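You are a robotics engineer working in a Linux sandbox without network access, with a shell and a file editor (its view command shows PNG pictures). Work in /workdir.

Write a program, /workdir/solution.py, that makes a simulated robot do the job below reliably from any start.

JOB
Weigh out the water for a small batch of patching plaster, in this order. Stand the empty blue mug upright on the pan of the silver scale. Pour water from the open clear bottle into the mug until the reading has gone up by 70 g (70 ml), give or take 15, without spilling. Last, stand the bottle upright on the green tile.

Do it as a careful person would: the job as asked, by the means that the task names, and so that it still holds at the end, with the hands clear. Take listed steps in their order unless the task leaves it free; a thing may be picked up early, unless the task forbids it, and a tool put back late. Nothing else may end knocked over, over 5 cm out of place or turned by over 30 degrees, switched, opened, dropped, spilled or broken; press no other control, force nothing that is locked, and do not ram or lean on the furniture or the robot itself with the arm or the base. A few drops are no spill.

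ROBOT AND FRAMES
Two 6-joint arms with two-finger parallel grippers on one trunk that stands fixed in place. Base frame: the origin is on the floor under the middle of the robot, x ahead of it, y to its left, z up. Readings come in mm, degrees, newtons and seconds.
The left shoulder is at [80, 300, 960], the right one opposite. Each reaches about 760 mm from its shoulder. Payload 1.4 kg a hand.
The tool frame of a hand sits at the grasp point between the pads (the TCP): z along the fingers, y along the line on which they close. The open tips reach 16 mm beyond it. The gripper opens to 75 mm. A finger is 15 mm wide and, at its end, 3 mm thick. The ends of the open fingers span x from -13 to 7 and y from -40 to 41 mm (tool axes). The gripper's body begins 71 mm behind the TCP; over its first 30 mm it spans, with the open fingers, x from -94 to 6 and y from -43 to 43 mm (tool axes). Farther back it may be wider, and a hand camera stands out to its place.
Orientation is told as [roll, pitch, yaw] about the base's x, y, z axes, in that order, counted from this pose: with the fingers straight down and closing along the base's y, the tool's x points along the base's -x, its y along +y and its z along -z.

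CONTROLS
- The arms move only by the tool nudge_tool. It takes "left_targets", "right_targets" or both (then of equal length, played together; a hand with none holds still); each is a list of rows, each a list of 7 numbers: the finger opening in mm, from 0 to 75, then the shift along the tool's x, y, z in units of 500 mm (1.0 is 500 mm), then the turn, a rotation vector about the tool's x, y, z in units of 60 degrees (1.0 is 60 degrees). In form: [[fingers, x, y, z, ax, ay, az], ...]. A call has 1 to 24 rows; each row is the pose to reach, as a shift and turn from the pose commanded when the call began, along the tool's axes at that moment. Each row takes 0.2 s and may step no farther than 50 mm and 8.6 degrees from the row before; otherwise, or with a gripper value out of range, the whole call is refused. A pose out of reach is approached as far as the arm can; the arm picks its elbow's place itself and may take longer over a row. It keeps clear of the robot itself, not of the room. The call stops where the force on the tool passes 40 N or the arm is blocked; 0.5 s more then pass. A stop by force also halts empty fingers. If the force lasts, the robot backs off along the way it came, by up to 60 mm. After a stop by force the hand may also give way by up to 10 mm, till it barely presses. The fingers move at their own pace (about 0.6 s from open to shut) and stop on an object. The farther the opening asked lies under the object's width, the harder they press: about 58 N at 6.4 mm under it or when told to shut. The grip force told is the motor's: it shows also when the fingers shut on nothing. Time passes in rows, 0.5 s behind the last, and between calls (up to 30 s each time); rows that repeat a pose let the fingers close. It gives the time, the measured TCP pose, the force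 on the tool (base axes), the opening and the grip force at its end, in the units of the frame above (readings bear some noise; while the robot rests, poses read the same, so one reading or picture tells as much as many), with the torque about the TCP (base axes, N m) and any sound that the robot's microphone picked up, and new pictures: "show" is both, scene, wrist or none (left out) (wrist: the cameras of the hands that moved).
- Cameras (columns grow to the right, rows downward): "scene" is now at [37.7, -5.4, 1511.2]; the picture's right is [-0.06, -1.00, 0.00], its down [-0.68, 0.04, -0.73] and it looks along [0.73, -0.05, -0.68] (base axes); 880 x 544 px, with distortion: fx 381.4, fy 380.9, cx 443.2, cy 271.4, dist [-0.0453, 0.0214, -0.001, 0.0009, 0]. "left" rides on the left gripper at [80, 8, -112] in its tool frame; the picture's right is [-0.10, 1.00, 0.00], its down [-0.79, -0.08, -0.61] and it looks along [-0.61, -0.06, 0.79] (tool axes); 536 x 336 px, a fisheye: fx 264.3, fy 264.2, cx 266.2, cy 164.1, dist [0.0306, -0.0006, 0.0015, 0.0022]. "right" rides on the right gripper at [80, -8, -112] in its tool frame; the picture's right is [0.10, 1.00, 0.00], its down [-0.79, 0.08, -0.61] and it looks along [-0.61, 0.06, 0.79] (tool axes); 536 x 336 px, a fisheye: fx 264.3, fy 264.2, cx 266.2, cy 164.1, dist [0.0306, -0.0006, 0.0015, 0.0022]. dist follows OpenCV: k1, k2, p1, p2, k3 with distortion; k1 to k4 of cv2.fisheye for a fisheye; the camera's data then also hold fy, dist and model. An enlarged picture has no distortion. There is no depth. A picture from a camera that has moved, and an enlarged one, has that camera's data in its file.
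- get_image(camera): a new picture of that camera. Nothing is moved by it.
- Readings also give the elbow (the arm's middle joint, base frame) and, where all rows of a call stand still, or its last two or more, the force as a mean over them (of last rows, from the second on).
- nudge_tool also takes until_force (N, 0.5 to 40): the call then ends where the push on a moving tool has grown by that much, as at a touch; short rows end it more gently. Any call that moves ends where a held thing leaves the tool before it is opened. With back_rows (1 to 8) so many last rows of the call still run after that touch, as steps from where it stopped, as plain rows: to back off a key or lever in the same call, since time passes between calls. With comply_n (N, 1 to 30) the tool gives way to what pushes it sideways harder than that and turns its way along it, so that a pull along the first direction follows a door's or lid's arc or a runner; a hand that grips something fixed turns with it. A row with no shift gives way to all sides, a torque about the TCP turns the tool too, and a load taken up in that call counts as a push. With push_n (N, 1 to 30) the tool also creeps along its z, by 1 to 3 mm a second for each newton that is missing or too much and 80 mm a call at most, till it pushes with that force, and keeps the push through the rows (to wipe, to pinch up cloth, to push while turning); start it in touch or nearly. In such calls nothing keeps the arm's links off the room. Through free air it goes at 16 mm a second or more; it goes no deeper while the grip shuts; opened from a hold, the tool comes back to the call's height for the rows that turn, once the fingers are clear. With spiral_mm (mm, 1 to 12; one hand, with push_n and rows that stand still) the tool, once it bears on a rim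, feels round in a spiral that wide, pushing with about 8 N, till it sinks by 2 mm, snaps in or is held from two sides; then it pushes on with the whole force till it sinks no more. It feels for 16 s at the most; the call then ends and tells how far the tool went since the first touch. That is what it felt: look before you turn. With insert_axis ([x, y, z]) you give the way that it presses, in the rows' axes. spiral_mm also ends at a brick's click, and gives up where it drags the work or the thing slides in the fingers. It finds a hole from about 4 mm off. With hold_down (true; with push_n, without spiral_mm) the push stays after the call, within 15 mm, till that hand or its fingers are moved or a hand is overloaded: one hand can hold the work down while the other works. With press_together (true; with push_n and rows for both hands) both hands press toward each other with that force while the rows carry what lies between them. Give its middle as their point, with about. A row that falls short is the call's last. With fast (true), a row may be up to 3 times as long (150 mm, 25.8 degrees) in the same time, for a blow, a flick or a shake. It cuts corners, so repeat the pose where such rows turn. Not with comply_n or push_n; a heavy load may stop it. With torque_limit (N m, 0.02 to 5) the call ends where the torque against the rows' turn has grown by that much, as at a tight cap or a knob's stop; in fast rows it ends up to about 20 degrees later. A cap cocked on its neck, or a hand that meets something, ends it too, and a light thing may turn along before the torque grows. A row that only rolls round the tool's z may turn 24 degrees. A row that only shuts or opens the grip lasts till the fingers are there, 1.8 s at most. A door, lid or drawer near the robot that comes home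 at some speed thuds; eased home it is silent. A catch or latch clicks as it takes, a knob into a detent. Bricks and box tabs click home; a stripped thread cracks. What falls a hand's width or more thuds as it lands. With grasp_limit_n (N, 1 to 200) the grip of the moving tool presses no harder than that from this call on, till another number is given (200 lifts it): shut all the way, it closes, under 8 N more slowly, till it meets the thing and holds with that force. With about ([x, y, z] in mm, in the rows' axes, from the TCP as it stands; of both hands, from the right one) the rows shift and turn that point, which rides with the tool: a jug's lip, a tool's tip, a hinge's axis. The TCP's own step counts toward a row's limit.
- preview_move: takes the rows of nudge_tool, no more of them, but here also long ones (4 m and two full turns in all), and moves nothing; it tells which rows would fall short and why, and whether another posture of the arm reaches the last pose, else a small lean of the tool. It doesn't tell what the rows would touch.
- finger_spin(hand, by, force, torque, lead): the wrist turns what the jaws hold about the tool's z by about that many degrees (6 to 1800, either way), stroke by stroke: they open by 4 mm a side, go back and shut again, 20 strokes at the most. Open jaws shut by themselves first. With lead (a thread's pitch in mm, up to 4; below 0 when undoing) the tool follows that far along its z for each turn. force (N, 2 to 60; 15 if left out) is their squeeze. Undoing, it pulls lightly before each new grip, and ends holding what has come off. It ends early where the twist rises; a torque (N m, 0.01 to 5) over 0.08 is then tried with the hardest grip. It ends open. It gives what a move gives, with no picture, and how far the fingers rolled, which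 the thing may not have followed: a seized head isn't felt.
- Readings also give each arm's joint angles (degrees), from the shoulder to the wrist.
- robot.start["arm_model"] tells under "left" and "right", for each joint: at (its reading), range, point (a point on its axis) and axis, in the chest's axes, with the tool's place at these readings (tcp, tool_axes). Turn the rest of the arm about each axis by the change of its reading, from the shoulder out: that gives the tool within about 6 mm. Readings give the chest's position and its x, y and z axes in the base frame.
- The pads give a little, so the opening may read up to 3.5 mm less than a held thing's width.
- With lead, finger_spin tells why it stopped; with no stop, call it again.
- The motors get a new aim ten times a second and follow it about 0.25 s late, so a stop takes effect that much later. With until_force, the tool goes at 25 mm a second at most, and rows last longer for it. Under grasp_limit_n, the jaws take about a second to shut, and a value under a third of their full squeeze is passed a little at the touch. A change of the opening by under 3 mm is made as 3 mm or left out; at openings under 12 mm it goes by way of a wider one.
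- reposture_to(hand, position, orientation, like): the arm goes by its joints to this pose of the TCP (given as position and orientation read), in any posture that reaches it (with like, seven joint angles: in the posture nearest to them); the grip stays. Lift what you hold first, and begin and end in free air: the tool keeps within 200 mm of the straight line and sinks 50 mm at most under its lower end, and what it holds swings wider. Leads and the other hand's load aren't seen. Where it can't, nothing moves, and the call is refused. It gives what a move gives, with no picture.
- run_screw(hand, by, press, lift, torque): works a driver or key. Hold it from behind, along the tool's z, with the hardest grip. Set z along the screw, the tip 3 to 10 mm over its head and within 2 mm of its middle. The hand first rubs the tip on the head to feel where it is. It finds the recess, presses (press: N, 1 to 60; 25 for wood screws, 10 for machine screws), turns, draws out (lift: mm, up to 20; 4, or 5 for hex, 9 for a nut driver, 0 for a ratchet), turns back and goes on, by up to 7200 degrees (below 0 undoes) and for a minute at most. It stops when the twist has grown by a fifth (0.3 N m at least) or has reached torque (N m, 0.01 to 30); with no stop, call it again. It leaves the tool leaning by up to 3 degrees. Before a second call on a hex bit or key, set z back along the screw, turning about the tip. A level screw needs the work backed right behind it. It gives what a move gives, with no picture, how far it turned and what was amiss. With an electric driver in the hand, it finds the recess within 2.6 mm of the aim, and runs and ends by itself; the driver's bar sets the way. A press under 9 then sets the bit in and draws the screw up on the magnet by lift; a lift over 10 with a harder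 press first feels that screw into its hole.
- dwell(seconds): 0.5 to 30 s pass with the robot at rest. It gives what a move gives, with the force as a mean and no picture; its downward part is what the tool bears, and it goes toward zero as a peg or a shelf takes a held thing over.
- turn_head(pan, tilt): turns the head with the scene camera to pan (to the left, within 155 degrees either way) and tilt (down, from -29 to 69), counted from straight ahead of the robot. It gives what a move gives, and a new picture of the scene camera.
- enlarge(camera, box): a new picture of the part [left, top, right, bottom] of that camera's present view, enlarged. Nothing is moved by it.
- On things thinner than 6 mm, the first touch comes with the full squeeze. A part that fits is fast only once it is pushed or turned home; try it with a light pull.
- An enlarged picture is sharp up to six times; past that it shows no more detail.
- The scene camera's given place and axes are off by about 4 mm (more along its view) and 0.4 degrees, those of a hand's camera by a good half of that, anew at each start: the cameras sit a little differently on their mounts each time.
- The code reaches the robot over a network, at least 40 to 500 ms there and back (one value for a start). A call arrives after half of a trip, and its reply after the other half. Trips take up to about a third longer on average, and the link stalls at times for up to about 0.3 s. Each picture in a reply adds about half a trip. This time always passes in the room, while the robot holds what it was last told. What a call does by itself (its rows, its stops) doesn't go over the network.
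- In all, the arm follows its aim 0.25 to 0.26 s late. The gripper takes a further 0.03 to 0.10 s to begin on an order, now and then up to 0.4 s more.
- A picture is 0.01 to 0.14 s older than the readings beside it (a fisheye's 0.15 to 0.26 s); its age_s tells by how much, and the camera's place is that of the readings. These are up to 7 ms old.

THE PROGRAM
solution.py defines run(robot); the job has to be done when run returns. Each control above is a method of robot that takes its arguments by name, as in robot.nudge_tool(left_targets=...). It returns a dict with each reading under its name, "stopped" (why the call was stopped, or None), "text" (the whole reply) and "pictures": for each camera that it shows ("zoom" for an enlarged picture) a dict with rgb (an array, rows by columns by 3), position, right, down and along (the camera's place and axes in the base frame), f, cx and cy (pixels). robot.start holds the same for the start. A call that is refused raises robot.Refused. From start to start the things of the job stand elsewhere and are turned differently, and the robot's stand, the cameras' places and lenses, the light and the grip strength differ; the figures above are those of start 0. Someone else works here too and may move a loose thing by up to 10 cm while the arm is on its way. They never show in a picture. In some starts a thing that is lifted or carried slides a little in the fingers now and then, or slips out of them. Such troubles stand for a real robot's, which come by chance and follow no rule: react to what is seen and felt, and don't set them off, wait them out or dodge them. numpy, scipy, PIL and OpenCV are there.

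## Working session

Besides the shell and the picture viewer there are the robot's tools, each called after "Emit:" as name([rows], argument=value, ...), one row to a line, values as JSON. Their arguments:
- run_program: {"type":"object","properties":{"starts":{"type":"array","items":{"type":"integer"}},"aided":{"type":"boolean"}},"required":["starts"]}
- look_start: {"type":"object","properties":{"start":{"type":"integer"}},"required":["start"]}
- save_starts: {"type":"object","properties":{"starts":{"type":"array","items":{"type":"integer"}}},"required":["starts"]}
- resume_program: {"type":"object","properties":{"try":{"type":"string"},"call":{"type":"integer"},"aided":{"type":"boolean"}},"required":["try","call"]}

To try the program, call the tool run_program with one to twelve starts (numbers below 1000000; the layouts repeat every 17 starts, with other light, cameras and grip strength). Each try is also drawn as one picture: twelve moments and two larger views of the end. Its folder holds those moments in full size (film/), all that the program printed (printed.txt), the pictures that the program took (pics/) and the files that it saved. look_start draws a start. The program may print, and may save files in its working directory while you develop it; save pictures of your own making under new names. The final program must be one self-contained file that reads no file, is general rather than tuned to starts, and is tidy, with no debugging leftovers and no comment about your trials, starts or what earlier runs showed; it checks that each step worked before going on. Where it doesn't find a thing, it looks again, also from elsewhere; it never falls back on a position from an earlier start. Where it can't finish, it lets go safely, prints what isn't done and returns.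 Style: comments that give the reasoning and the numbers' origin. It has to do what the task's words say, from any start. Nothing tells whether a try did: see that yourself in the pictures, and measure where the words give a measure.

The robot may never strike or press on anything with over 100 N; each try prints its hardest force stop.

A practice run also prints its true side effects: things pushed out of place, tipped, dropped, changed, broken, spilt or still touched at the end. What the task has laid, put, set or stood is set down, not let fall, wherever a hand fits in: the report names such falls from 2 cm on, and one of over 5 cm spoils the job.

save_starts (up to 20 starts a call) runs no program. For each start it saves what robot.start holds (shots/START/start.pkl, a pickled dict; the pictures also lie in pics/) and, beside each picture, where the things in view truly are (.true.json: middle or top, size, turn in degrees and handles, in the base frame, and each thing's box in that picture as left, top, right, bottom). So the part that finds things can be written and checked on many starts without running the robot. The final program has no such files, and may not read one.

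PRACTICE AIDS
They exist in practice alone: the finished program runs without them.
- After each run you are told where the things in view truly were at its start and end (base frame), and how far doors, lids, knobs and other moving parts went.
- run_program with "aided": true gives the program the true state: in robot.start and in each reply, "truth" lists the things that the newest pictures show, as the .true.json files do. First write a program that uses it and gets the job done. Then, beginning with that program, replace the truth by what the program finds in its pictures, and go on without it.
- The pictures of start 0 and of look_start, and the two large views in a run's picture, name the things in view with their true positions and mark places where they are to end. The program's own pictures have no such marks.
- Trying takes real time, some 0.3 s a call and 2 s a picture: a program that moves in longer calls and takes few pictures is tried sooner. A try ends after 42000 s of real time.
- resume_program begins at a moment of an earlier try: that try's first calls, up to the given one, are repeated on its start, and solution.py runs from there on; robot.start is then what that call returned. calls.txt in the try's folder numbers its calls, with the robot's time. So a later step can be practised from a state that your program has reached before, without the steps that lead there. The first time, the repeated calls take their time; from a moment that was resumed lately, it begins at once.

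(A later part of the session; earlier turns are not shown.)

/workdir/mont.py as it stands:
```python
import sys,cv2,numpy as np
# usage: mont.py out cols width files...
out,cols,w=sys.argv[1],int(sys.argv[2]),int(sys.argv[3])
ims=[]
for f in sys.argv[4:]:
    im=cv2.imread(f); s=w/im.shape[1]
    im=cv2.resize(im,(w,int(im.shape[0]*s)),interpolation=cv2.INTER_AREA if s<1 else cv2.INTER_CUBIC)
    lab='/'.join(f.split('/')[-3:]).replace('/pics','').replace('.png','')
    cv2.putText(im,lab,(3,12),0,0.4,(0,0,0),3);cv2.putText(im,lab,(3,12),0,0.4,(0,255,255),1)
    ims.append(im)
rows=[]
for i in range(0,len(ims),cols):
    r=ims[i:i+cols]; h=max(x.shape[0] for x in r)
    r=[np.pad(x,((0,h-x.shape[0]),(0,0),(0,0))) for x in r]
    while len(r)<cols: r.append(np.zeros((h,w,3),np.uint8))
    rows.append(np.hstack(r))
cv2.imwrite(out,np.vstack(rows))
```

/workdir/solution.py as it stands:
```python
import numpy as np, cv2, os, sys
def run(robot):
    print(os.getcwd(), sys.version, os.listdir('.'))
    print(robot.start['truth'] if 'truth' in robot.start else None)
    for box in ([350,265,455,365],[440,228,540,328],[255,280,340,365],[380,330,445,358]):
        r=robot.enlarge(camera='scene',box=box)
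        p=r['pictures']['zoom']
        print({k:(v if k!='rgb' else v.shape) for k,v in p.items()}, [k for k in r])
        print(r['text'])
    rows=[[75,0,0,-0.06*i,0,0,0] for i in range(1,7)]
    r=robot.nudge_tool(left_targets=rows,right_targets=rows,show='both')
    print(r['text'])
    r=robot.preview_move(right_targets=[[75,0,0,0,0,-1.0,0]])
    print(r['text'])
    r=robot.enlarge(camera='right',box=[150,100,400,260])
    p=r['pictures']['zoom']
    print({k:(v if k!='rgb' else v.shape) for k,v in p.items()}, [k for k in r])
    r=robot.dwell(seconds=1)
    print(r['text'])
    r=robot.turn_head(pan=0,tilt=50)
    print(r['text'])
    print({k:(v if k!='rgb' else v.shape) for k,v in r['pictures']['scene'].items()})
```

View /workdir/tmp/a.png

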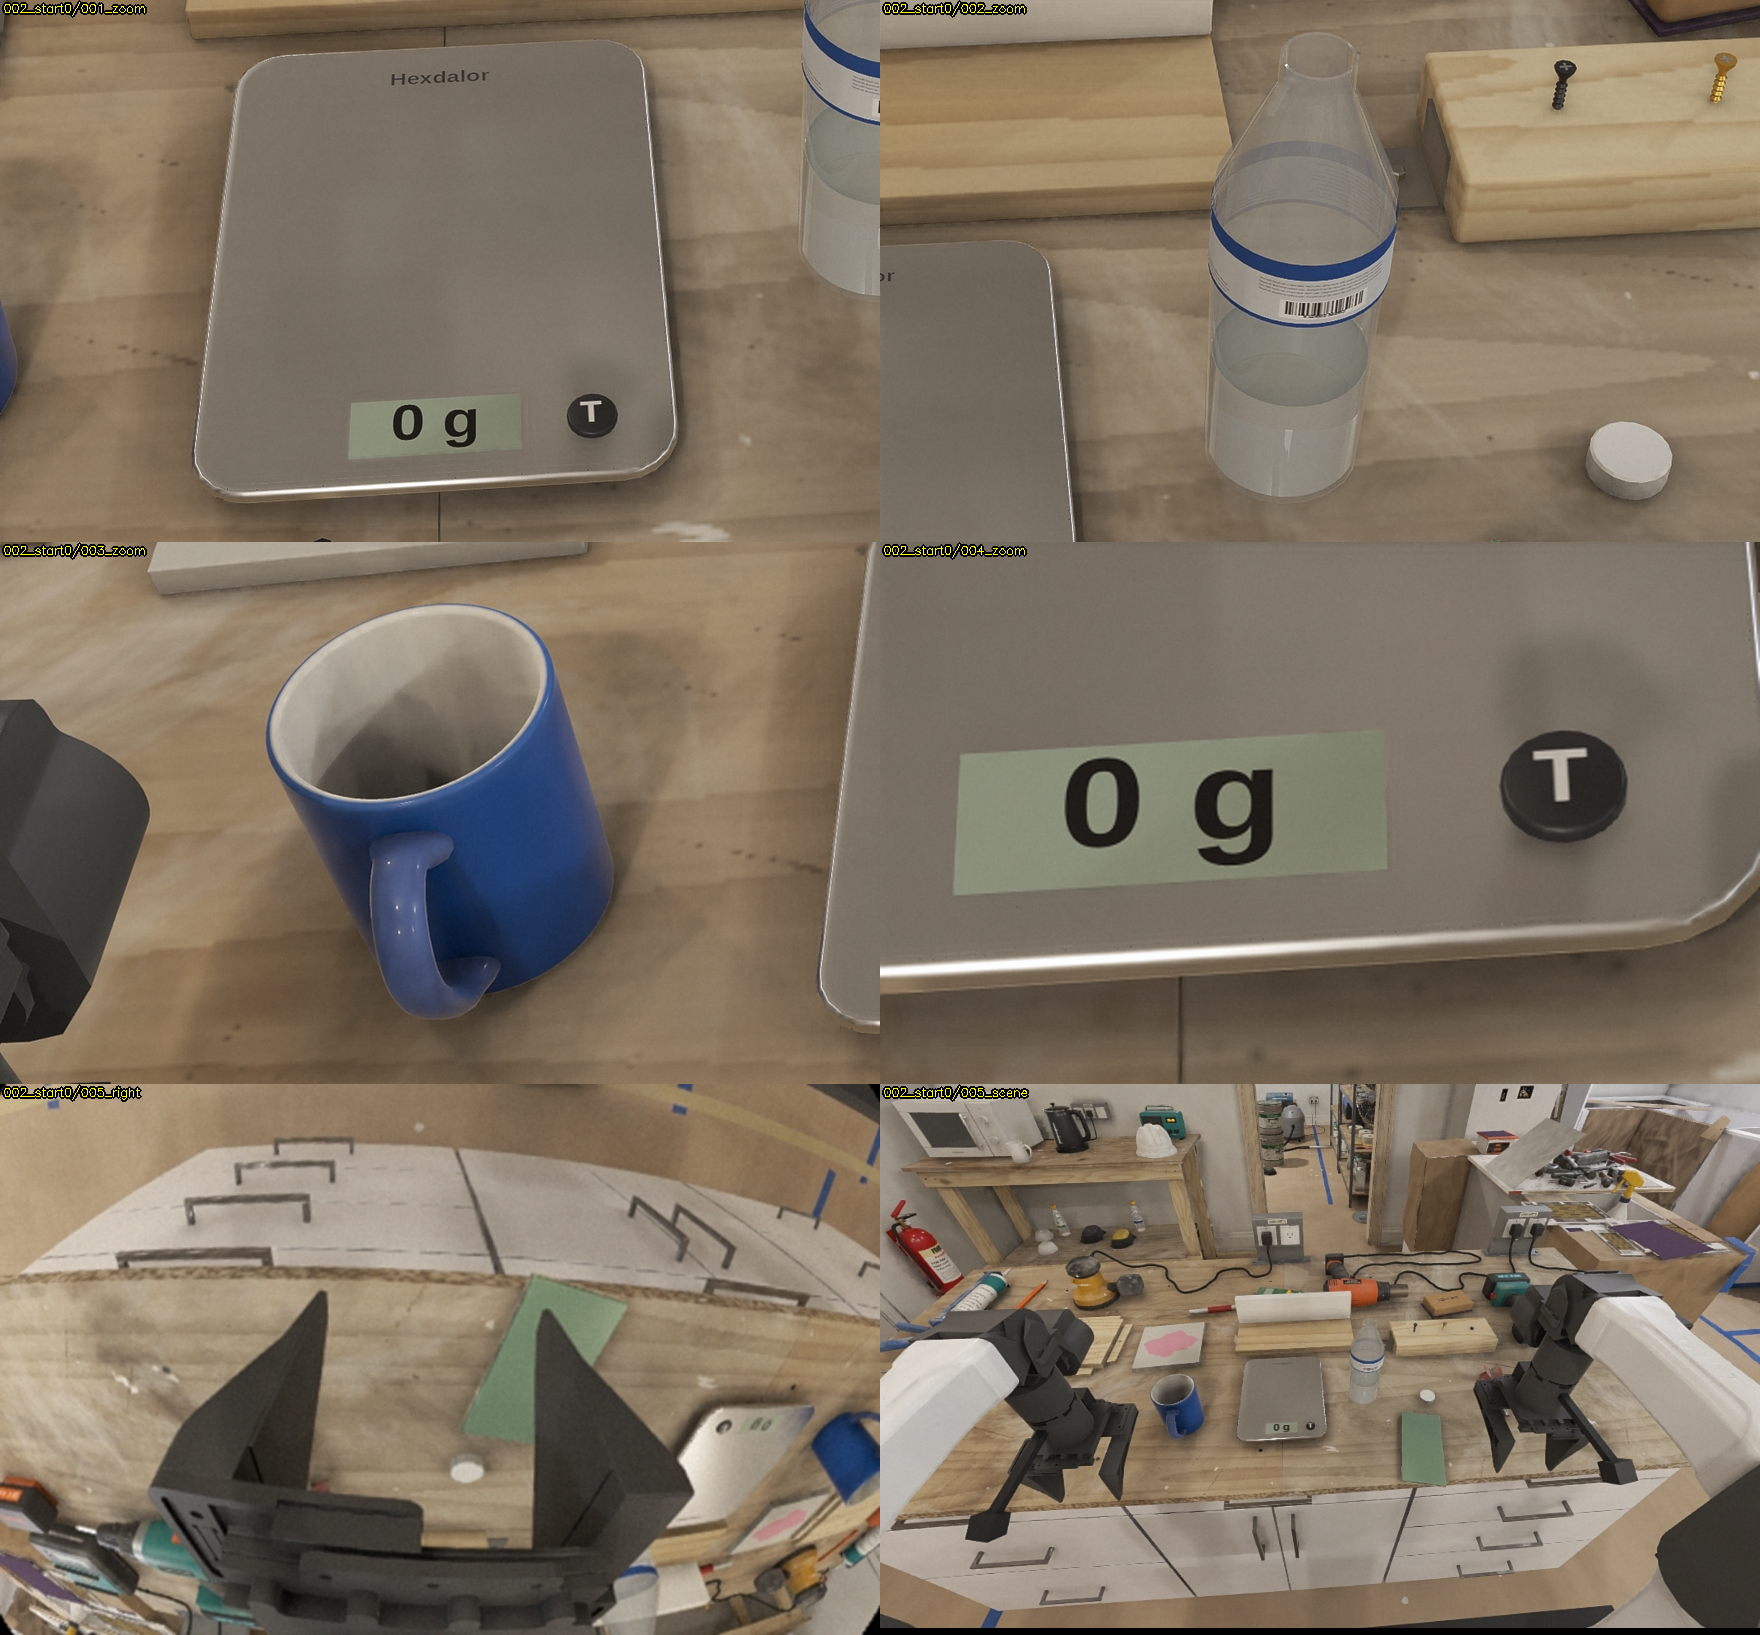

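View /workdir/runs/002_start0/film.png

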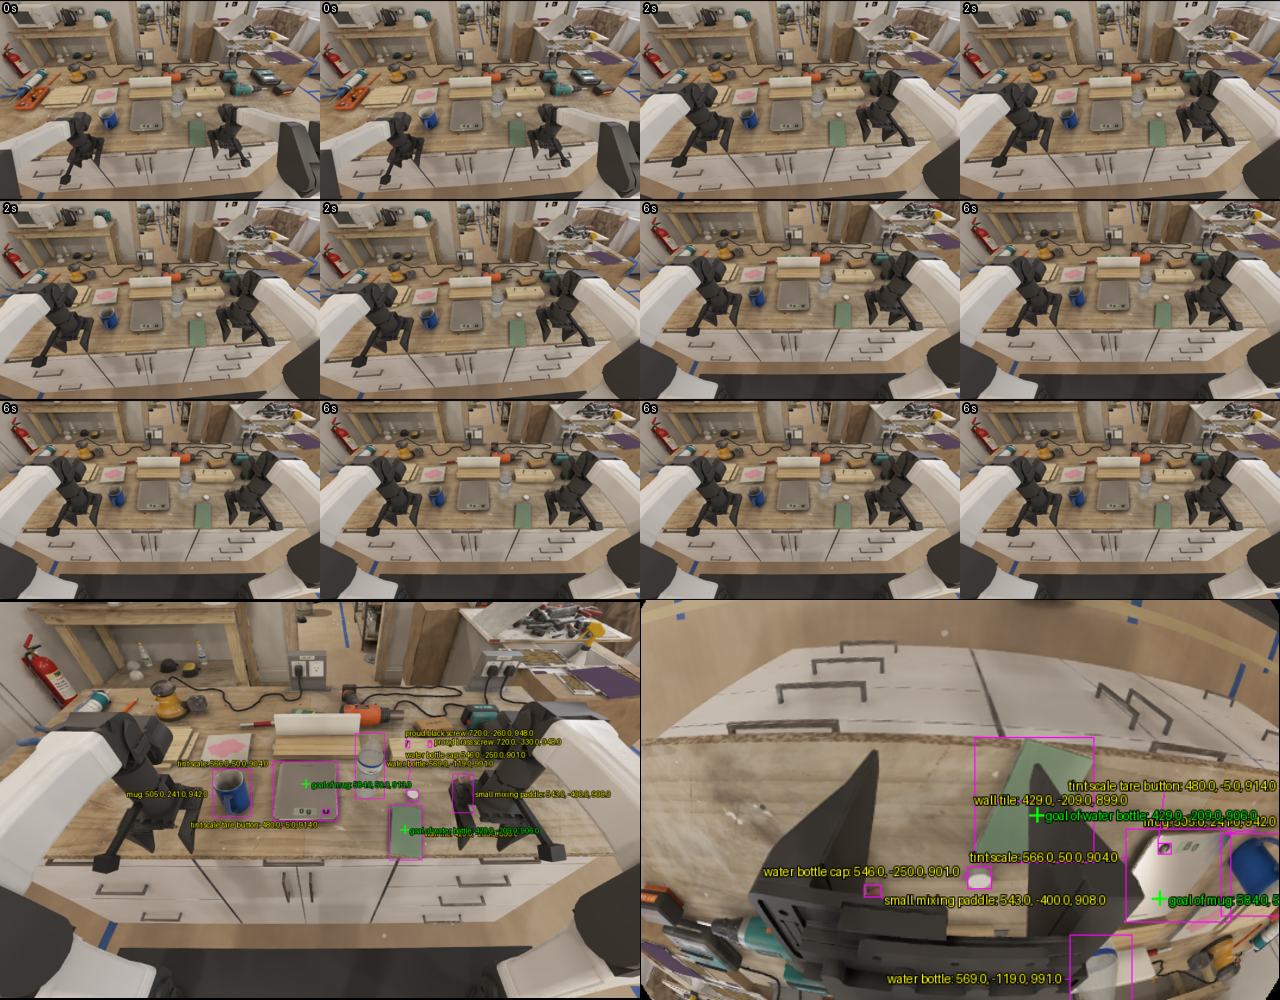

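```bash
mkdir -p /workdir/src; cd /workdir; cat > kin_test.py <<'E'
import numpy as np, pickle, json
from scipy.spatial.transform import Rotation as Rot
def rot(axis,deg): return Rot.from_rotvec(np.radians(deg)*np.asarray(axis,float)/np.linalg.norm(axis)).as_matrix()
def hand(az,dip,roll=0):
    z=np.array([np.cos(np.radians(az))*np.cos(np.radians(dip)),np.sin(np.radians(az))*np.cos(np.radians(dip)),-np.sin(np.radians(dip))])
    y=np.array([-np.sin(np.radians(az)),np.cos(np.radians(az)),0]);R=np.c_[np.cross(y,z),y,z]
    return R@rot([0,0,1],roll)
d=pickle.load(open('shots/0/start.pkl','rb'))
for s in('left','right'):
    m=d['arm_model'][s];P=np.array(m['point']);A=np.array(m['tool_axes']);t=np.array(m['tcp'])
    print(s,[(A@(p-t)).round(1) for p in P[3:]],np.linalg.norm(P[3]-P[1]),np.linalg.norm(P[4]-P[3]))
def ik(side,p,R):
    sy=300 if side=='left' else -300
    W=p+R@np.array([-44,0,-166.])
    az=np.arctan2(W[1]-sy,W[0]-60);e=np.array([np.cos(az),np.sin(az),0]);n=np.array([-e[1],e[0],0])
    z=R[:,2];q5=np.degrees(np.arcsin(z@n));dv=z-(z@n)*n;dv/=np.linalg.norm(dv)
    J=W-74.4*dv-np.array([60,sy,960])-20*e
    r,h=J@e,J[2];D=np.hypot(r,h);L1,L2=264,252.3
    c=(D*D-L1*L1-L2*L2)/(2*L1*L2)
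    if abs(c)>1: return None
    rel=np.arccos(c);q2=np.degrees(np.arctan2(r,h)-np.arctan2(L2*np.sin(rel),L1+L2*np.cos(rel)));q3=np.degrees(rel)+13.76
    q4=np.degrees(np.arctan2(dv@e,dv[2]))%360-q2-q3
    x0=np.cross(n,dv);q6=np.degrees(np.arctan2(R[:,0]@np.cross(z,x0),R[:,0]@x0))
    return np.array([np.degrees(az),q2,q3,q4,q5,q6,D])
if __name__=='__main__':
  np.set_printoptions(precision=0,suppress=True,linewidth=150)
  for s in range(17):
    T={t['name']:t for t in json.load(open(f'shots/{s}/pics/000_scene.true.json'))['things']}
    pan=np.array(T['tint scale pan']['top']);o=[]
    az=np.degrees(np.arctan2(pan[1]-300,pan[0]-60))
    for side in(1,-1):
      best=None
      for dip in range(90,10,-5):
        R=hand(az,dip);p=pan+side*37*R[:,1]+[0,0,95-15+30]
        q=ik('left',p,R)
        if q is not None and q[6]<505 and abs(q[3])<84: best=dip;break
      o.append(best)
    b=np.array(T['water bottle']['centre']);azb=np.degrees(np.arctan2(b[1]+300,b[0]-60))
    t=np.array(T['wall tile']['centre']);azt=np.degrees(np.arctan2(t[1]+300,t[0]-60))
    print(s,pan,o,ik('right',np.r_[b[:2],980],hand(azb,20)),ik('right',np.r_[t[:2],988],hand(azt,20)))
E
python3 kin_test.py
```

```text
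left [array([ 192.4,   -1.1, -328.3]), array([-4.400e+01, -2.000e-01, -2.403e+02]), array([ -83.5,    0.2, -166.3]), array([ -43.9,    0. , -131. ])] 263.98577613197267 252.2924889884754
right [array([ 188.6,    0.6, -338. ]), array([-4.400e+01, -1.000e-01, -2.404e+02]), array([ -83.5,   -0.2, -166.4]), array([ -44. ,    0. , -131.1])] 264.0212491448368 252.2494400390217
0 [584.  50. 913.] [45, 45] [ 20.  18. 111. -19.   0.  -0. 341.] [ 14. -18. 145. -17.   0.  -0. 213.]
1 [638.   0. 913.] [30, 30] [  1.  33.  89. -12.   0.  -0. 410.] [  2.  -4. 134. -20.   0.  -0. 258.]
2 [638. -85. 913.] [20, 20] [  5.  37.  83. -10.   0.  -0. 425.] [  4.  13. 115. -18.  -0.   0. 327.]
3 [538.  47. 913.] [50, 50] [ 22.  11. 120. -21.   0.  -0. 310.] [ 23. -19. 145. -17.   0.  -0. 212.]
4 [638.  14. 913.] [30, 30] [ 13.  42.  73.  -5.   0.  -0. 449.] [ 15.   4. 126. -20.  -0.  -0. 289.]
5 [573.   0. 913.] [40, 40] [  9.  15. 115. -20.  -0.  -0. 327.] [ 14. -20. 146. -16.  -0.   0. 209.]
6 [585.   0. 913.] [40, 40] [ 18.  14. 116. -20.   0.  -0. 325.] [  0. -20. 147. -16.  -0.   0. 207.]
7 [576.  50. 913.] [45, 45] [ 17.  29.  95. -14.  -0.   0. 393.] [ 14. -22. 148. -15.   0.  -0. 203.]
8 [544.   0. 913.] [45, 45] [  5.  13. 117. -20.   0.  -0. 321.] [ 23. -16. 144. -18.   0.  -0. 219.]
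9 [638. 112. 913.] [40, 40] [ 10.  47.  65.  -2.   0.  -0. 466.] [ 28.  15. 113. -18.   0.  -0. 335.]
10 [538.   0. 913.] [45, 45] [ 19.   3. 129. -22.   0.  -0. 278.] [  7. -29. 151. -12.  -0.   0. 189.]
11 [667.  50. 913.] [30, 30] [  6.  44.  70.  -4.  -0.  -0. 455.] [ 19.   5. 125. -20.   0.  -0. 290.]
12 [538. 102. 913.] [55, 55] [ 27.  23. 104. -17.   0.  -0. 365.] [ 19. -15. 143. -18.  -0.  -0. 223.]
13 [590.   0. 913.] [40, 40] [  9.  20. 108. -18.   0.  -0. 351.] [ 14. -11. 140. -19.  -0.   0. 235.]
14 [488.   6. 913.] [55, 55] [ 21.   3. 129. -22.   0.  -0. 276.] [ 16. -43. 156.  -3.   0.  -0. 167.]
15 [667.  50. 913.] [30, 30] [ 16.  48.  64.  -1.   0.   0. 468.] [ 12.  10. 120. -19.  -0.  -0. 311.]
16 [593.  50. 913.] [40, 40] [ 20.  19. 110. -19.   0.  -0. 345.] [ 18. -19. 146. -17.  -0.   0. 211.]
```

```bash
cd /workdir; cat > src/base.py <<'E'
import numpy as np, cv2, pickle
from scipy.spatial.transform import Rotation as Rot
np.set_printoptions(precision=1,suppress=True,linewidth=170)
UP=np.array([0,0,1.])
def unit(v): return np.asarray(v,float)/np.linalg.norm(v)
def rot(axis,deg): return Rot.from_rotvec(np.radians(deg)*unit(axis)).as_matrix()
def rv(R): return Rot.from_matrix(R).as_rotvec(degrees=True)
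def level(az): return np.array([np.cos(np.radians(az)),np.sin(np.radians(az)),0])
def hand(az,dip):
    z=level(az)*np.cos(np.radians(dip))-UP*np.sin(np.radians(dip)); y=level(az+90)
    return np.c_[np.cross(y,z),y,z]
def project(pic,P):
    d=np.asarray(P,float)-pic['position']
    x,y,z=d@pic['right'],d@pic['down'],d@pic['along']
    if pic.get('model')=='fisheye':
        r=np.hypot(x,y)+1e-9;t=np.arctan2(r,z);k=pic['dist']
        s=t*(1+k[0]*t**2+k[1]*t**4+k[2]*t**6+k[3]*t**8)/r;x,y=x*s,y*s
    else:
        x,y=x/z,y/z
        if 'dist' in pic:
            k1,k2,p1,p2,k3=pic['dist'];r2=x*x+y*y;s=1+k1*r2+k2*r2**2+k3*r2**3
            x,y=x*s+2*p1*x*y+p2*(r2+2*x*x),y*s+p1*(r2+2*y*y)+2*p2*x*y
    return np.stack([pic['cx']+pic['f']*x,pic['cy']+pic.get('fy',pic['f'])*y],-1)
class Rig:
    def __init__(s,robot):
        s.robot=robot;s.r=dict(robot.start);s.grip={'left':s.r['left_width'],'right':s.r['right_width']};s.log=[];s.truth={};s.take(robot.start);s.n=0
    def take(s,r):
        s.r.update(r)
        for t in r.get('truth',[]): s.truth[t['name']]=t
        return r
    def call(s,name,tag='',**k):
        r=getattr(s.robot,name)(**k);s.take(r);s.n+=1
        s.log.append(dict(n=s.n,name=name,tag=tag,read={a:b for a,b in s.r.items() if a not in('pictures','arm_model')},truth=dict(s.truth),pics={c:{a:b for a,b in p.items() if a!='rgb'} for c,p in (r.get('pictures') or {}).items()}))
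        if r.get('stopped') or 'out of reach' in r['text']: print('  !!',s.n,r.get('stopped'),[l for l in r['text'].split('\n') if 'reach' in l])
        return r
    def save(s): pickle.dump(s.log,open('log.pkl','wb'))
    def pose(s,h):
        return np.array(s.r[h+'_position']),Rot.from_euler('xyz',s.r[h+'_orientation'],degrees=True).as_matrix()@np.diag([-1.,1,-1])
    def az(s,h,p): return np.degrees(np.arctan2(p[1]-(300 if h=='left' else -300),p[0]-60))
    def follow(s,h,poses,**k):
        p0,R0=s.pose(h)
        for i in range(0,len(poses),24):
            part=poses[i:i+24]
            rows=[[float(s.grip[h]),*(R0.T@(p-p0)/500),*(rv(R0.T@R)/60)] for p,R in part]
            r=s.call('nudge_tool',**{h+'_targets':[[float(x) for x in q] for q in rows]},**k)
            p0,R0=part[-1]
            if r['stopped']: break
        return r
    def move(s,h,p,R=None,step=30,turn=6,**k):
        p0,R0=s.pose(h);R=R0 if R is None else R;p=np.asarray(p,float);w=rv(R0.T@R)
        n=int(max(1,np.ceil(1.3*max(np.linalg.norm(p-p0)/step,np.linalg.norm(w)/turn))))
        t=np.arange(1,n+1)/n;t=0.4*t+0.6*t*t*(3-2*t)
        r=s.follow(h,[(p0+(p-p0)*a,R0@Rot.from_rotvec(w*a,degrees=True).as_matrix()) for a in t],**k)
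        p1,R1=s.pose(h)
        print(f'{s.n} t{s.r["time_s"]} {h} to',p,'err',p1-p,'rot',rv(R1@R.T),'F',s.r[h+'_contact_force'],'w',s.r[h+'_width'],s.r[h+'_grip_force'],'q',np.array(s.r[h+'_joint angles']))
        return r
    def settle(s,h,p,R,n=2,**k):
        for i in range(n): s.move(h,p,R,**k)
    def fingers(s,h,w,n=4,**k):
        s.grip[h]=w;r=s.follow(h,[s.pose(h)]*n,**k)
        print(s.n,h,'fingers',w,'->',s.r[h+'_width'],s.r[h+'_grip_force'],s.pose(h)[0],s.r[h+'_contact_force'],s.r[h+'_moment'])
    def look(s,cam,tag=''): return s.call('get_image',tag,camera=cam)['pictures'][cam]
    def zoom(s,P,half,tag=''):
        pic=s.scene;c=project(pic,P);k=pic['f']*half/np.linalg.norm(np.asarray(P)-pic['position'])
        b=[int(max(0,c[0]-k)),int(max(0,c[1]-k*.9)),int(min(879,c[0]+k)),int(min(543,c[1]+k*.9))]
        return s.call('enlarge',tag,camera='scene',box=b)['pictures']['zoom']
    def park(s,h):
        sg=1 if h=='left' else -1
        s.move(h,np.array([60,sg*300,1120])+330*level(sg*45),hand(sg*45,35))
    def begin(s):
        for h in('left','right'):
            p,R=s.pose(h)
            if p[2]<1000: s.move(h,[p[0],p[1],1015])
            s.park(h)
        s.scene=s.call('turn_head','survey',pan=0,tilt=48)['pictures']['scene']
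E
cat > src/exp1.py <<'E'
def run(robot):
    g=Rig(robot)
    try: go(g)
    finally: g.save()
def go(g):
    g.begin();T=g.truth
    for n,hf in(('mug',110),('water bottle',130),('wall tile',110),('tint scale',140)): g.zoom(T[n]['centre'],hf,n)
    m=np.array(T['mug']['centre']);pan=np.array(T['tint scale pan']['top']);hy=T['mug']['yaw']
    h='left';az=g.az(h,m);dip=30
    side=-1 if np.sin(np.radians(hy-az))>0 else 1
    R=hand(az,dip);rim=np.r_[m[:2],990];grasp=rim+side*37*R[:,1]-UP*6-level(az)*0
    g.grip[h]=44
    g.settle(h,grasp+UP*70-level(az)*90,R);g.look(h,'mug far')
    g.settle(h,grasp+UP*40,R);g.look(h,'mug near');g.zoom(rim,120,'mug hand')
    g.settle(h,grasp,R,step=10);g.look(h,'mug in');g.zoom(rim,120,'mug hand')
    g.fingers(h,0,6);g.look(h,'mug gripped');g.zoom(rim,120,'mug hand');print(T['mug'])
    g.move(h,grasp+UP*60,R,step=12);g.look(h,'mug lifted');g.zoom(rim+UP*60,120,'mug hand');print(T['mug'])
    az2=g.az(h,pan);R2=hand(az2,dip);put=pan+UP*(95-6)+side*37*R2[:,1]
    g.settle(h,put+UP*35,R2);g.look(h,'mug over');g.zoom(pan+UP*40,150,'mug over');print(T['mug'])
    for i in range(12):
        p,Rn=g.pose(h);g.move(h,p-UP*4,Rn);g.zoom(pan-[104,0,0],50,'display');print(T['mug'])
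    g.fingers(h,36);g.look(h,'mug left');print(T['mug'])
    g.move(h,g.pose(h)[0]+UP*60,step=12)
    g.move(h,g.pose(h)[0]-level(az2)*120+UP*40);g.park(h)
    g.zoom(pan+UP*40,150,'mug on pan');g.zoom(pan-[104,0,0],50,'display');print(T['mug'])
    h='right';b=np.array(T['water bottle']['centre']);az=g.az(h,b);R=hand(az,18);grasp=np.r_[b[:2],895+85]
    g.move(h,grasp-level(az)*150+UP*80,R);
    g.settle(h,grasp-level(az)*130+UP*20,R);g.look(h,'bottle far')
    g.settle(h,grasp-level(az)*65,R);g.look(h,'bottle near');g.zoom(b,150,'bottle hand');g.look('scene')
E
cat src/base.py src/exp1.py > solution.py
```

```text
(no output)
```

Emit:
run_program(starts=[0], aided=true)

```text
start 0: the program ran to its end; ended at 65 s after 70 calls; force stops 0; side effects: none; picture: runs/003_start0/film.png
truly, at the start (base frame, mm): mug middle [505.0, 241.0, 942.0], turned -175.0 degrees; tint scale pan top [584.0, 50.0, 913.0], turned -90.0 degrees; water bottle middle [569.0, -119.0, 991.0], turned 155.0 degrees; wall tile middle [429.0, -209.0, 899.0], turned -12.0 degrees; water bottle cap middle [546.0, -250.0, 901.0], turned -90.0 degrees; small mixing paddle middle [543.0, -400.0, 908.0], turned -90.0 degrees; tint scale tare button middle [480.0, -5.0, 914.0], slid to -0.0 (shut 0.0, open 2.0); tint scale middle [566.0, 50.0, 904.0], turned -90.0 degrees; right worktop cabinet top drawer middle [644.0, -520.0, 774.0], slid to 0.0 (shut 0.0, open 439.0); proud brass screw middle [720.0, -330.0, 948.0], slid to 0.0 (shut 0.0, open 21.0); middle worktop cabinet drawer middle [644.0, 85.0, 774.0], slid to 0.0 (shut 0.0, open 439.0); proud black screw middle [720.0, -260.0, 948.0], slid to 0.0 (shut 0.0, open 21.0); filled drywall patch middle [750.0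, 320.0, 901.0], turned -86.0 degrees
truly, at the end (base frame, mm): mug middle [595.0, 63.0, 960.0], turned 125.0 degrees; tint scale pan top [584.0, 50.0, 913.0], turned -90.0 degrees; water bottle middle [569.0, -119.0, 991.0], turned 155.0 degrees; wall tile middle [429.0, -209.0, 899.0], turned -12.0 degrees; water bottle cap middle [546.0, -250.0, 901.0], turned -90.0 degrees; tint scale tare button middle [480.0, -5.0, 914.0], slid to -0.0 (shut 0.0, open 2.0); tint scale middle [566.0, 50.0, 904.0], turned -90.0 degrees; proud black screw middle [720.0, -260.0, 948.0], slid to 0.0 (shut 0.0, open 21.0); small mixing paddle middle [543.0, -400.0, 908.0], turned -90.0 degrees; proud brass screw middle [720.0, -330.0, 948.0], slid to 0.0 (shut 0.0, open 21.0); backsplash sample middle [766.0, 20.0, 940.0], turned -90.0 degrees; middle worktop cabinet drawer middle [644.0, 85.0, 774.0], slid to 0.0 (shut 0.0, open 439.0); sunk screw middle [720.0, -400.0, 929.0], slid to 18.9 (shut 0.0, open 21.0); heat gun middle [965.0, -172.0, 929.0], turned -90.0 degrees; cork sanding block middle [860.0, -390.0, 910.0], turned -78.0 degrees; right worktop cabinet top drawer middle [644.0, -520.0, 774.0], slid to 0.0 (shut 0.0, open 439.0)
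truly, parts that move: tint scale tare button slides from 0 (shut) to 2 (open) mm: -0 at the start, -0 to -0 on the way, -0 at the end; right worktop cabinet top drawer slides from 0 (shut) to 439 (open) mm: 0 at the start, 0 to 0 on the way, 0 at the end; proud brass screw slides from 0 (shut) to 21 (open) mm: 0 at the start, 0 to 0 on the way, 0 at the end; middle worktop cabinet drawer slides from 0 (shut) to 439 (open) mm: 0 at the start, 0 to 0 on the way, 0 at the end; proud black screw slides from 0 (shut) to 21 (open) mm: 0 at the start, 0 to 0 on the way, 0 at the end; cordless drill direction switch slides from 0 (shut) to 14 (open) mm: 0 at the start, 0 to 0 on the way, 0 at the end; sunk screw slides from 0 (shut) to 21 (open) mm: 18.9 at the start, 18.9 to 18.9 on the way, 18.9 at the end
 -2.9]
{'name': 'mug', 'centre': [584.0, 59.0, 964.0], 'size': [116.0, 78.0, 95.0], 'yaw': 129.0, 'tilt': 7, 'foot_top_z': [911.0, 1016.0], 'handles': [[550.0, 100.0, 971.0]]}
51 t43.3 left to [ 607.6   80.1 1010.1] err [ 1.5 -0.6  3.5] rot [-0.2 -0.6  0.1] F [1.5, -0.1, 1.7] w 3.1 58.5 q [21.1 28.9  0.  81.4  6.9 86.4 -2.9]
{'name': 'mug', 'centre': [586.0, 58.0, 963.0], 'size': [116.0, 78.0, 95.0], 'yaw': 129.0, 'tilt': 7, 'foot_top_z': [910.0, 1016.0], 'handles': [[551.0, 99.0, 970.0]]}
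53 t44.3 left to [ 609.1   79.5 1009.6] err [ 0.7 -0.2  3.2] rot [-0.2 -0.5 -0. ] F [1.1, 0.4, 1.7] w 3.1 58.0 q [21.1 28.9  0.  82.   5.8 86.4 -2.9]
{'name': 'mug', 'centre': [586.0, 57.0, 963.0], 'size': [116.0, 78.0, 95.0], 'yaw': 129.0, 'tilt': 6, 'foot_top_z': [911.0, 1016.0], 'handles': [[552.0, 99.0, 970.0]]}
55 left fingers 36 -> 36.1 0.0 [ 610.    80.5 1012.5] [-2.0, 1.3, -0.7] [0.02, 0.03, -0.03]
{'name': 'mug', 'centre': [595.0, 63.0, 960.0], 'size': [116.0, 78.0, 95.0], 'yaw': 125.0, 'tilt': 0, 'foot_top_z': [913.0, 1008.0], 'handles': [[564.0, 107.0, 968.0]]}
57 t48.8 left to [ 610.    80.5 1072.5] err [ 2.9 -2.  -7.5] rot [-1.  -0.4 -0.2] F [-7.1, 3.6, -5.2] w 36.1 0.1 q [20.9 28.9  0.  70.6 16.6 85.8 -2.5]
58 t50.6 left to [ 504.6  130.2 1105. ] err [ 1.2 -3.8  9.6] rot [-0.7 -1.3 -0.2] F [4.4, -2.0, 3.0] w 36.1 0.1 q [19.7  1.8  0.  95.  17.8 84.5 -2.9]
59 t55.2 left to [ 293.3  533.3 1120. ] err [-2.4  2.1 -0.9] rot [-0.   0.5 -0. ] F [-1.4, -2.0, -3.4] w 36.1 0.2 q [-45.6 -21.5   0.  104.6  42.3  89.7  -0.6]
{'name': 'mug', 'centre': [595.0, 63.0, 960.0], 'size': [116.0, 78.0, 95.0], 'yaw': 125.0, 'tilt': 0, 'foot_top_z': [913.0, 1008.0], 'handles': [[564.0, 107.0, 968.0]]}
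62 t59.8 right to [ 427.7 -169.3 1060. ] err [ 2.5 -4.4  1.8] rot [ 0.  -0.4 -0.8] F [-1.6, -2.1, 0.2] w 75.0 0.0 q [ 18.9 -21.1   0.  131.7  -3.   90.1  -0.1]
63 t61.0 right to [ 446.5 -162.6 1000. ] err [1.9 1.7 5.7] rot [ 0.2 -0.5  0.1] F [-0.2, -0.1, 2.0] w 75.0 0.0 q [ 19.7 -12.2   0.  138.8 -19.   90.    0. ]
64 t61.9 right to [ 446.5 -162.6 1000. ] err [-0.4  0.8 -1. ] rot [-0.1 -0.1 -0.1] F [1.0, -1.0, 2.6] w 75.0 0.1 q [ 19.8 -12.    0.  140.  -19.9  90.3  -0.1]
66 t63.3 right to [ 507.8 -140.8  980. ] err [-4.1 -0.4 -5.8] rot [-0.2  0.5  0.3] F [-3.7, -2.6, 0.2] w 75.0 0.1 q [ 19.6   4.7   0.  130.3 -26.6  89.8  -0.1]
67 t64.1 right to [ 507.8 -140.8  980. ] err [1.7 0.3 2.9] rot [ 0.2 -0.3  0.1] F [-6.9, -1.9, -0.1] w 75.0 0.0 q [ 19.4   4.9   0.  128.7 -26.1  89.8   0. ]
```

```bash
cd /workdir; R=runs/003_start0; sed -e "s/'name': 'mug', //; s/'size[^]]*], //; s/, 'handles.*//" $R/printed.txt | cut -c1-150 | head -48; cat > tags.py <<'E'
import pickle,sys
L=pickle.load(open(sys.argv[1]+'/log.pkl','rb'))
print([(l['n'],l['tag']) for l in L if l['pics']])
E
python3 tags.py $R
```

```text
1 t1.8 left to [ 302.6  298.6 1015. ] err [-0.1 -0.2 -2.6] rot [ 0.   0.3 -0.1] F [-2.5, -0.1, -2.2] w 75.0 0.1 q [ 0.4  4.3  0.  92.9 83.7 89.9 -0.2]
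2 t5.6 left to [ 293.3  533.3 1120. ] err [-1.2 -0.   3.1] rot [-0.2  0.4 -0.1] F [1.4, -1.0, 1.5] w 75.0 0.0 q [-45.2 -21.4   0.  103.7  43.   89.9  
3 t7.5 right to [ 307.  -302.1 1015. ] err [ 0.   0.2 -2.3] rot [0.  0.3 0. ] F [-2.5, 0.7, -2.6] w 75.0 0.0 q [-0.3  4.4  0.  92.6 83.  90.2 -0.3]
4 t11.3 right to [ 293.3 -533.3 1120. ] err [-1.2  0.4  1.5] rot [-0.2  0.3  0.4] F [0.9, 0.9, 1.5] w 75.0 0.0 q [-45.1 -21.7   0.  104.4  42.5  89.8 
10 t16.5 left to [ 420.6  289.5 1054. ] err [2.4 2.4 3.7] rot [-0.  -0.7  0.6] F [-1.1, 0.8, 2.8] w 44.0 0.1 q [ -1.6 -21.3   0.  123.3  17.7  82.5  -
11 t17.4 left to [ 420.6  289.5 1054. ] err [1.  0.1 0. ] rot [-0.1 -0.3  0.1] F [1.7, 0.4, 3.8] w 44.0 0.0 q [ -1.4 -21.3   0.  123.8  17.6  82.3  -4
13 t19.2 left to [ 509.9  277.7 1024. ] err [-5.3 -2.  -5.5] rot [ 0.5  0.8 -0.7] F [-6.5, 0.9, -2.2] w 44.0 0.0 q [  1.4  -1.3   0.  115.1   7.3  84.
14 t20.0 left to [ 509.9  277.7 1024. ] err [ 1.1 -1.   1.8] rot [-0.  -0.3 -0.1] F [-3.9, 0.7, -0.6] w 44.0 0.1 q [  1.2  -0.8   0.  113.8   6.8  84.
17 t22.2 left to [509.9 277.7 984. ] err [ 4.  -0.4  5.8] rot [ 0.  -0.8  0.1] F [-0.7, -0.5, 2.0] w 44.0 0.0 q [  1.2   1.5   0.  120.3  -2.5  84.7  
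18 t23.1 left to [509.9 277.7 984. ] err [ 0.1 -0.1 -1.3] rot [0.1 0.1 0.1] F [-0.2, -0.2, 0.3] w 44.0 0.0 q [  1.2   1.5   0.  121.4  -2.6  84.7  -3.
21 left fingers 0 -> 3.2 58.3 [512.6 275.4 986.6] [0.4, -0.6, 1.7] [0.01, -0.02, 0.01]
{'centre': [491.0, 243.0, 944.0], 'yaw': 148.0, 'tilt': 3, 'foot_top_z': [894.0, 994.0]
24 t28.1 left to [ 509.9  277.7 1044. ] err [-12.3   0.4 -37.1] rot [ 0.4  6.6 -0. ] F [0.9, -0.4, -5.3] w 3.1 58.3 q [  1.1   0.6   0.  112.   14.2  
{'centre': [474.0, 253.0, 958.0], 'yaw': 148.0, 'tilt': 6, 'foot_top_z': [904.0, 1013.0]
27 t31.1 left to [ 599.9   83.4 1037. ] err [-0.3  9.3 12.8] rot [ 1.7 -0.5  0.8] F [-6.3, 2.3, -5.6] w 3.1 58.0 q [20.5 27.2  0.  73.3 19.7 87.3 -3.6
28 t31.9 left to [ 599.9   83.4 1037. ] err [1.4 1.4 6.6] rot [ 0.6 -0.5 -0. ] F [4.7, -1.0, 0.9] w 3.1 58.5 q [20.9 28.   0.  74.  17.8 86.3 -3. ]
{'centre': [577.0, 64.0, 991.0], 'yaw': 130.0, 'tilt': 7, 'foot_top_z': [939.0, 1043.0]
31 t33.1 left to [ 601.3   84.8 1039.6] err [-0.1 -0.1 -0.8] rot [0.  0.1 0. ] F [0.6, 1.5, -0.6] w 3.1 58.0 q [20.9 28.1  0.  74.8 17.1 86.3 -3. ]
{'centre': [577.0, 64.0, 987.0], 'yaw': 130.0, 'tilt': 7, 'foot_top_z': [935.0, 1040.0]
33 t34.1 left to [ 601.2   84.7 1034.8] err [ 1.2 -0.6 -0.2] rot [0. 0. 0.] F [0.2, -0.2, -0.1] w 3.1 58.8 q [20.9 28.4  0.  75.4 16.2 86.3 -3. ]
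{'centre': [578.0, 64.0, 983.0], 'yaw': 130.0, 'tilt': 7, 'foot_top_z': [930.0, 1036.0]
35 t35.1 left to [ 602.4   84.1 1030.6] err [ 0.3  0.9 -0.4] rot [0. 0. 0.] F [4.0, -2.2, 0.4] w 3.1 57.8 q [20.8 28.3  0.  76.4 15.3 86.3 -3. ]
{'centre': [578.0, 64.0, 978.0], 'yaw': 130.0, 'tilt': 7, 'foot_top_z': [926.0, 1031.0]
37 t36.1 left to [ 602.7   85.  1026.2] err [ 0.3 -1.1 -0.1] rot [ 0.   0.1 -0. ] F [1.3, -0.6, -0.6] w 3.1 58.2 q [20.9 28.6  0.  76.9 14.5 86.3 -3. 
{'centre': [579.0, 63.0, 974.0], 'yaw': 130.0, 'tilt': 7, 'foot_top_z': [922.0, 1027.0]
39 t37.2 left to [ 603.    83.9 1022.1] err [-0.3 -0.4  0.9] rot [-0.  -0.1 -0.1] F [0.3, 0.3, -0.4] w 3.1 58.5 q [20.9 28.6  0.  77.6 13.8 86.3 -3. ]
{'centre': [579.0, 63.0, 972.0], 'yaw': 130.0, 'tilt': 7, 'foot_top_z': [919.0, 1024.0]
41 t38.2 left to [ 602.7   83.5 1019. ] err [-0.3  0.  -0.4] rot [0. 0. 0.] F [0.2, 0.2, -0.1] w 3.1 58.4 q [20.9 28.6  0.  78.6 12.8 86.3 -3. ]
{'centre': [578.0, 63.0, 967.0], 'yaw': 130.0, 'tilt': 7, 'foot_top_z': [914.0, 1020.0]
43 t39.2 left to [ 602.4   83.5 1014.6] err [ 1.4 -1.9  1.1] rot [-0.1 -0.3 -0.1] F [4.3, -1.1, 0.7] w 3.1 58.2 q [21.  28.9  0.  79.1 11.7 86.3 -2.9]
{'centre': [580.0, 62.0, 964.0], 'yaw': 130.0, 'tilt': 7, 'foot_top_z': [912.0, 1017.0]
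45 t40.2 left to [ 603.8   81.6 1011.7] err [ 1.5 -0.8  3.9] rot [-0.3 -0.6  0.1] F [2.5, 0.1, 1.1] w 3.1 58.3 q [21.1 28.9  0.  79.7 10.4 86.4 -2.9]
{'centre': [582.0, 60.0, 964.0], 'yaw': 129.0, 'tilt': 7, 'foot_top_z': [912.0, 1016.0]
47 t41.2 left to [ 605.3   80.8 1011.6] err [1.3 0.1 3.2] rot [-0.2 -0.5 -0. ] F [3.2, 0.0, 1.6] w 3.1 58.7 q [21.  28.9  0.  80.2  9.3 86.3 -2.9]
{'centre': [583.0, 60.0, 964.0], 'yaw': 129.0, 'tilt': 7, 'foot_top_z': [911.0, 1016.0]
49 t42.3 left to [ 606.6   80.9 1010.8] err [ 1.  -0.8  3.3] rot [-0.2 -0.6 -0.1] F [1.9, -0.8, 0.6] w 3.1 58.1 q [21.1 28.9  0.  80.8  8.1 86.4 -2.9]
{'centre': [584.0, 59.0, 964.0], 'yaw': 129.0, 'tilt': 7, 'foot_top_z': [911.0, 1016.0]
51 t43.3 left to [ 607.6   80.1 1010.1] err [ 1.5 -0.6  3.5] rot [-0.2 -0.6  0.1] F [1.5, -0.1, 1.7] w 3.1 58.5 q [21.1 28.9  0.  81.4  6.9 86.4 -2.9]
{'centre': [586.0, 58.0, 963.0], 'yaw': 129.0, 'tilt': 7, 'foot_top_z': [910.0, 1016.0]
53 t44.3 left to [ 609.1   79.5 1009.6] err [ 0.7 -0.2  3.2] rot [-0.2 -0.5 -0. ] F [1.1, 0.4, 1.7] w 3.1 58.0 q [21.1 28.9  0.  82.   5.8 86.4 -2.9]
{'centre': [586.0, 57.0, 963.0], 'yaw': 129.0, 'tilt': 6, 'foot_top_z': [911.0, 1016.0]
55 left fingers 36 -> 36.1 0.0 [ 610.    80.5 1012.5] [-2.0, 1.3, -0.7] [0.02, 0.03, -0.03]
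{'centre': [595.0, 63.0, 960.0], 'yaw': 125.0, 'tilt': 0, 'foot_top_z': [913.0, 1008.0]
57 t48.8 left to [ 610.    80.5 1072.5] err [ 2.9 -2.  -7.5] rot [-1.  -0.4 -0.2] F [-7.1, 3.6, -5.2] w 36.1 0.1 q [20.9 28.9  0.  70.6 16.6 85.8 -2.5
58 t50.6 left to [ 504.6  130.2 1105. ] err [ 1.2 -3.8  9.6] rot [-0.7 -1.3 -0.2] F [4.4, -2.0, 3.0] w 36.1 0.1 q [19.7  1.8  0.  95.  17.8 84.5 -2.9]
59 t55.2 left to [ 293.3  533.3 1120. ] err [-2.4  2.1 -0.9] rot [-0.   0.5 -0. ] F [-1.4, -2.0, -3.4] w 36.1 0.2 q [-45.6 -21.5   0.  104.6  42.3  89
{'centre': [595.0, 63.0, 960.0], 'yaw': 125.0, 'tilt': 0, 'foot_top_z': [913.0, 1008.0]
62 t59.8 right to [ 427.7 -169.3 1060. ] err [ 2.5 -4.4  1.8] rot [ 0.  -0.4 -0.8] F [-1.6, -2.1, 0.2] w 75.0 0.0 q [ 18.9 -21.1   0.  131.7  -3.   90
[(5, 'survey'), (6, 'mug'), (7, 'water bottle'), (8, 'wall tile'), (9, 'tint scale'), (12, 'mug far'), (15, 'mug near'), (16, 'mug hand'), (19, 'mug in'), (20, 'mug hand'), (22, 'mug gripped'), (23, 'mug hand'), (25, 'mug lifted'), (26, 'mug hand'), (29, 'mug over'), (30, 'mug over'), (32, 'display'), (34, 'display'), (36, 'display'), (38, 'display'), (40, 'display'), (42, 'display'), (44, 'display'), (46, 'display'), (48, 'display'), (50, 'display'), (52, 'display'), (54, 'display'), (56, 'mug left'), (60, 'mug on pan'), (61, 'display'), (65, 'bottle far'), (68, 'bottle near'), (69, 'bottle hand'), (70, '')]
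```

```bash
cd /workdir; R=runs/003_start0/pics; python3 mont.py tmp/a.png 3 600 $R/005_scene.png $R/012_left.png $R/015_left.png $R/019_left.png $R/020_zoom.png $R/022_left.png $R/023_zoom.png $R/030_zoom.png $R/054_zoom.png $R/060_zoom.png $R/065_right.png $R/068_right.png $R/069_zoom.png $R/070_scene.png $R/061_zoom.png
```

```text
[ WARN:0@0.007] global loadsave.cpp:275 findDecoder imread_('runs/003_start0/pics/005_scene.png'): can't open/read file: check file path/integrity
Traceback (most recent call last):
  File "/workdir/mont.py", line 6, in <module>
    im=cv2.imread(f); s=w/im.shape[1]
                          ^^^^^^^^
AttributeError: 'NoneType' object has no attribute 'shape'
```

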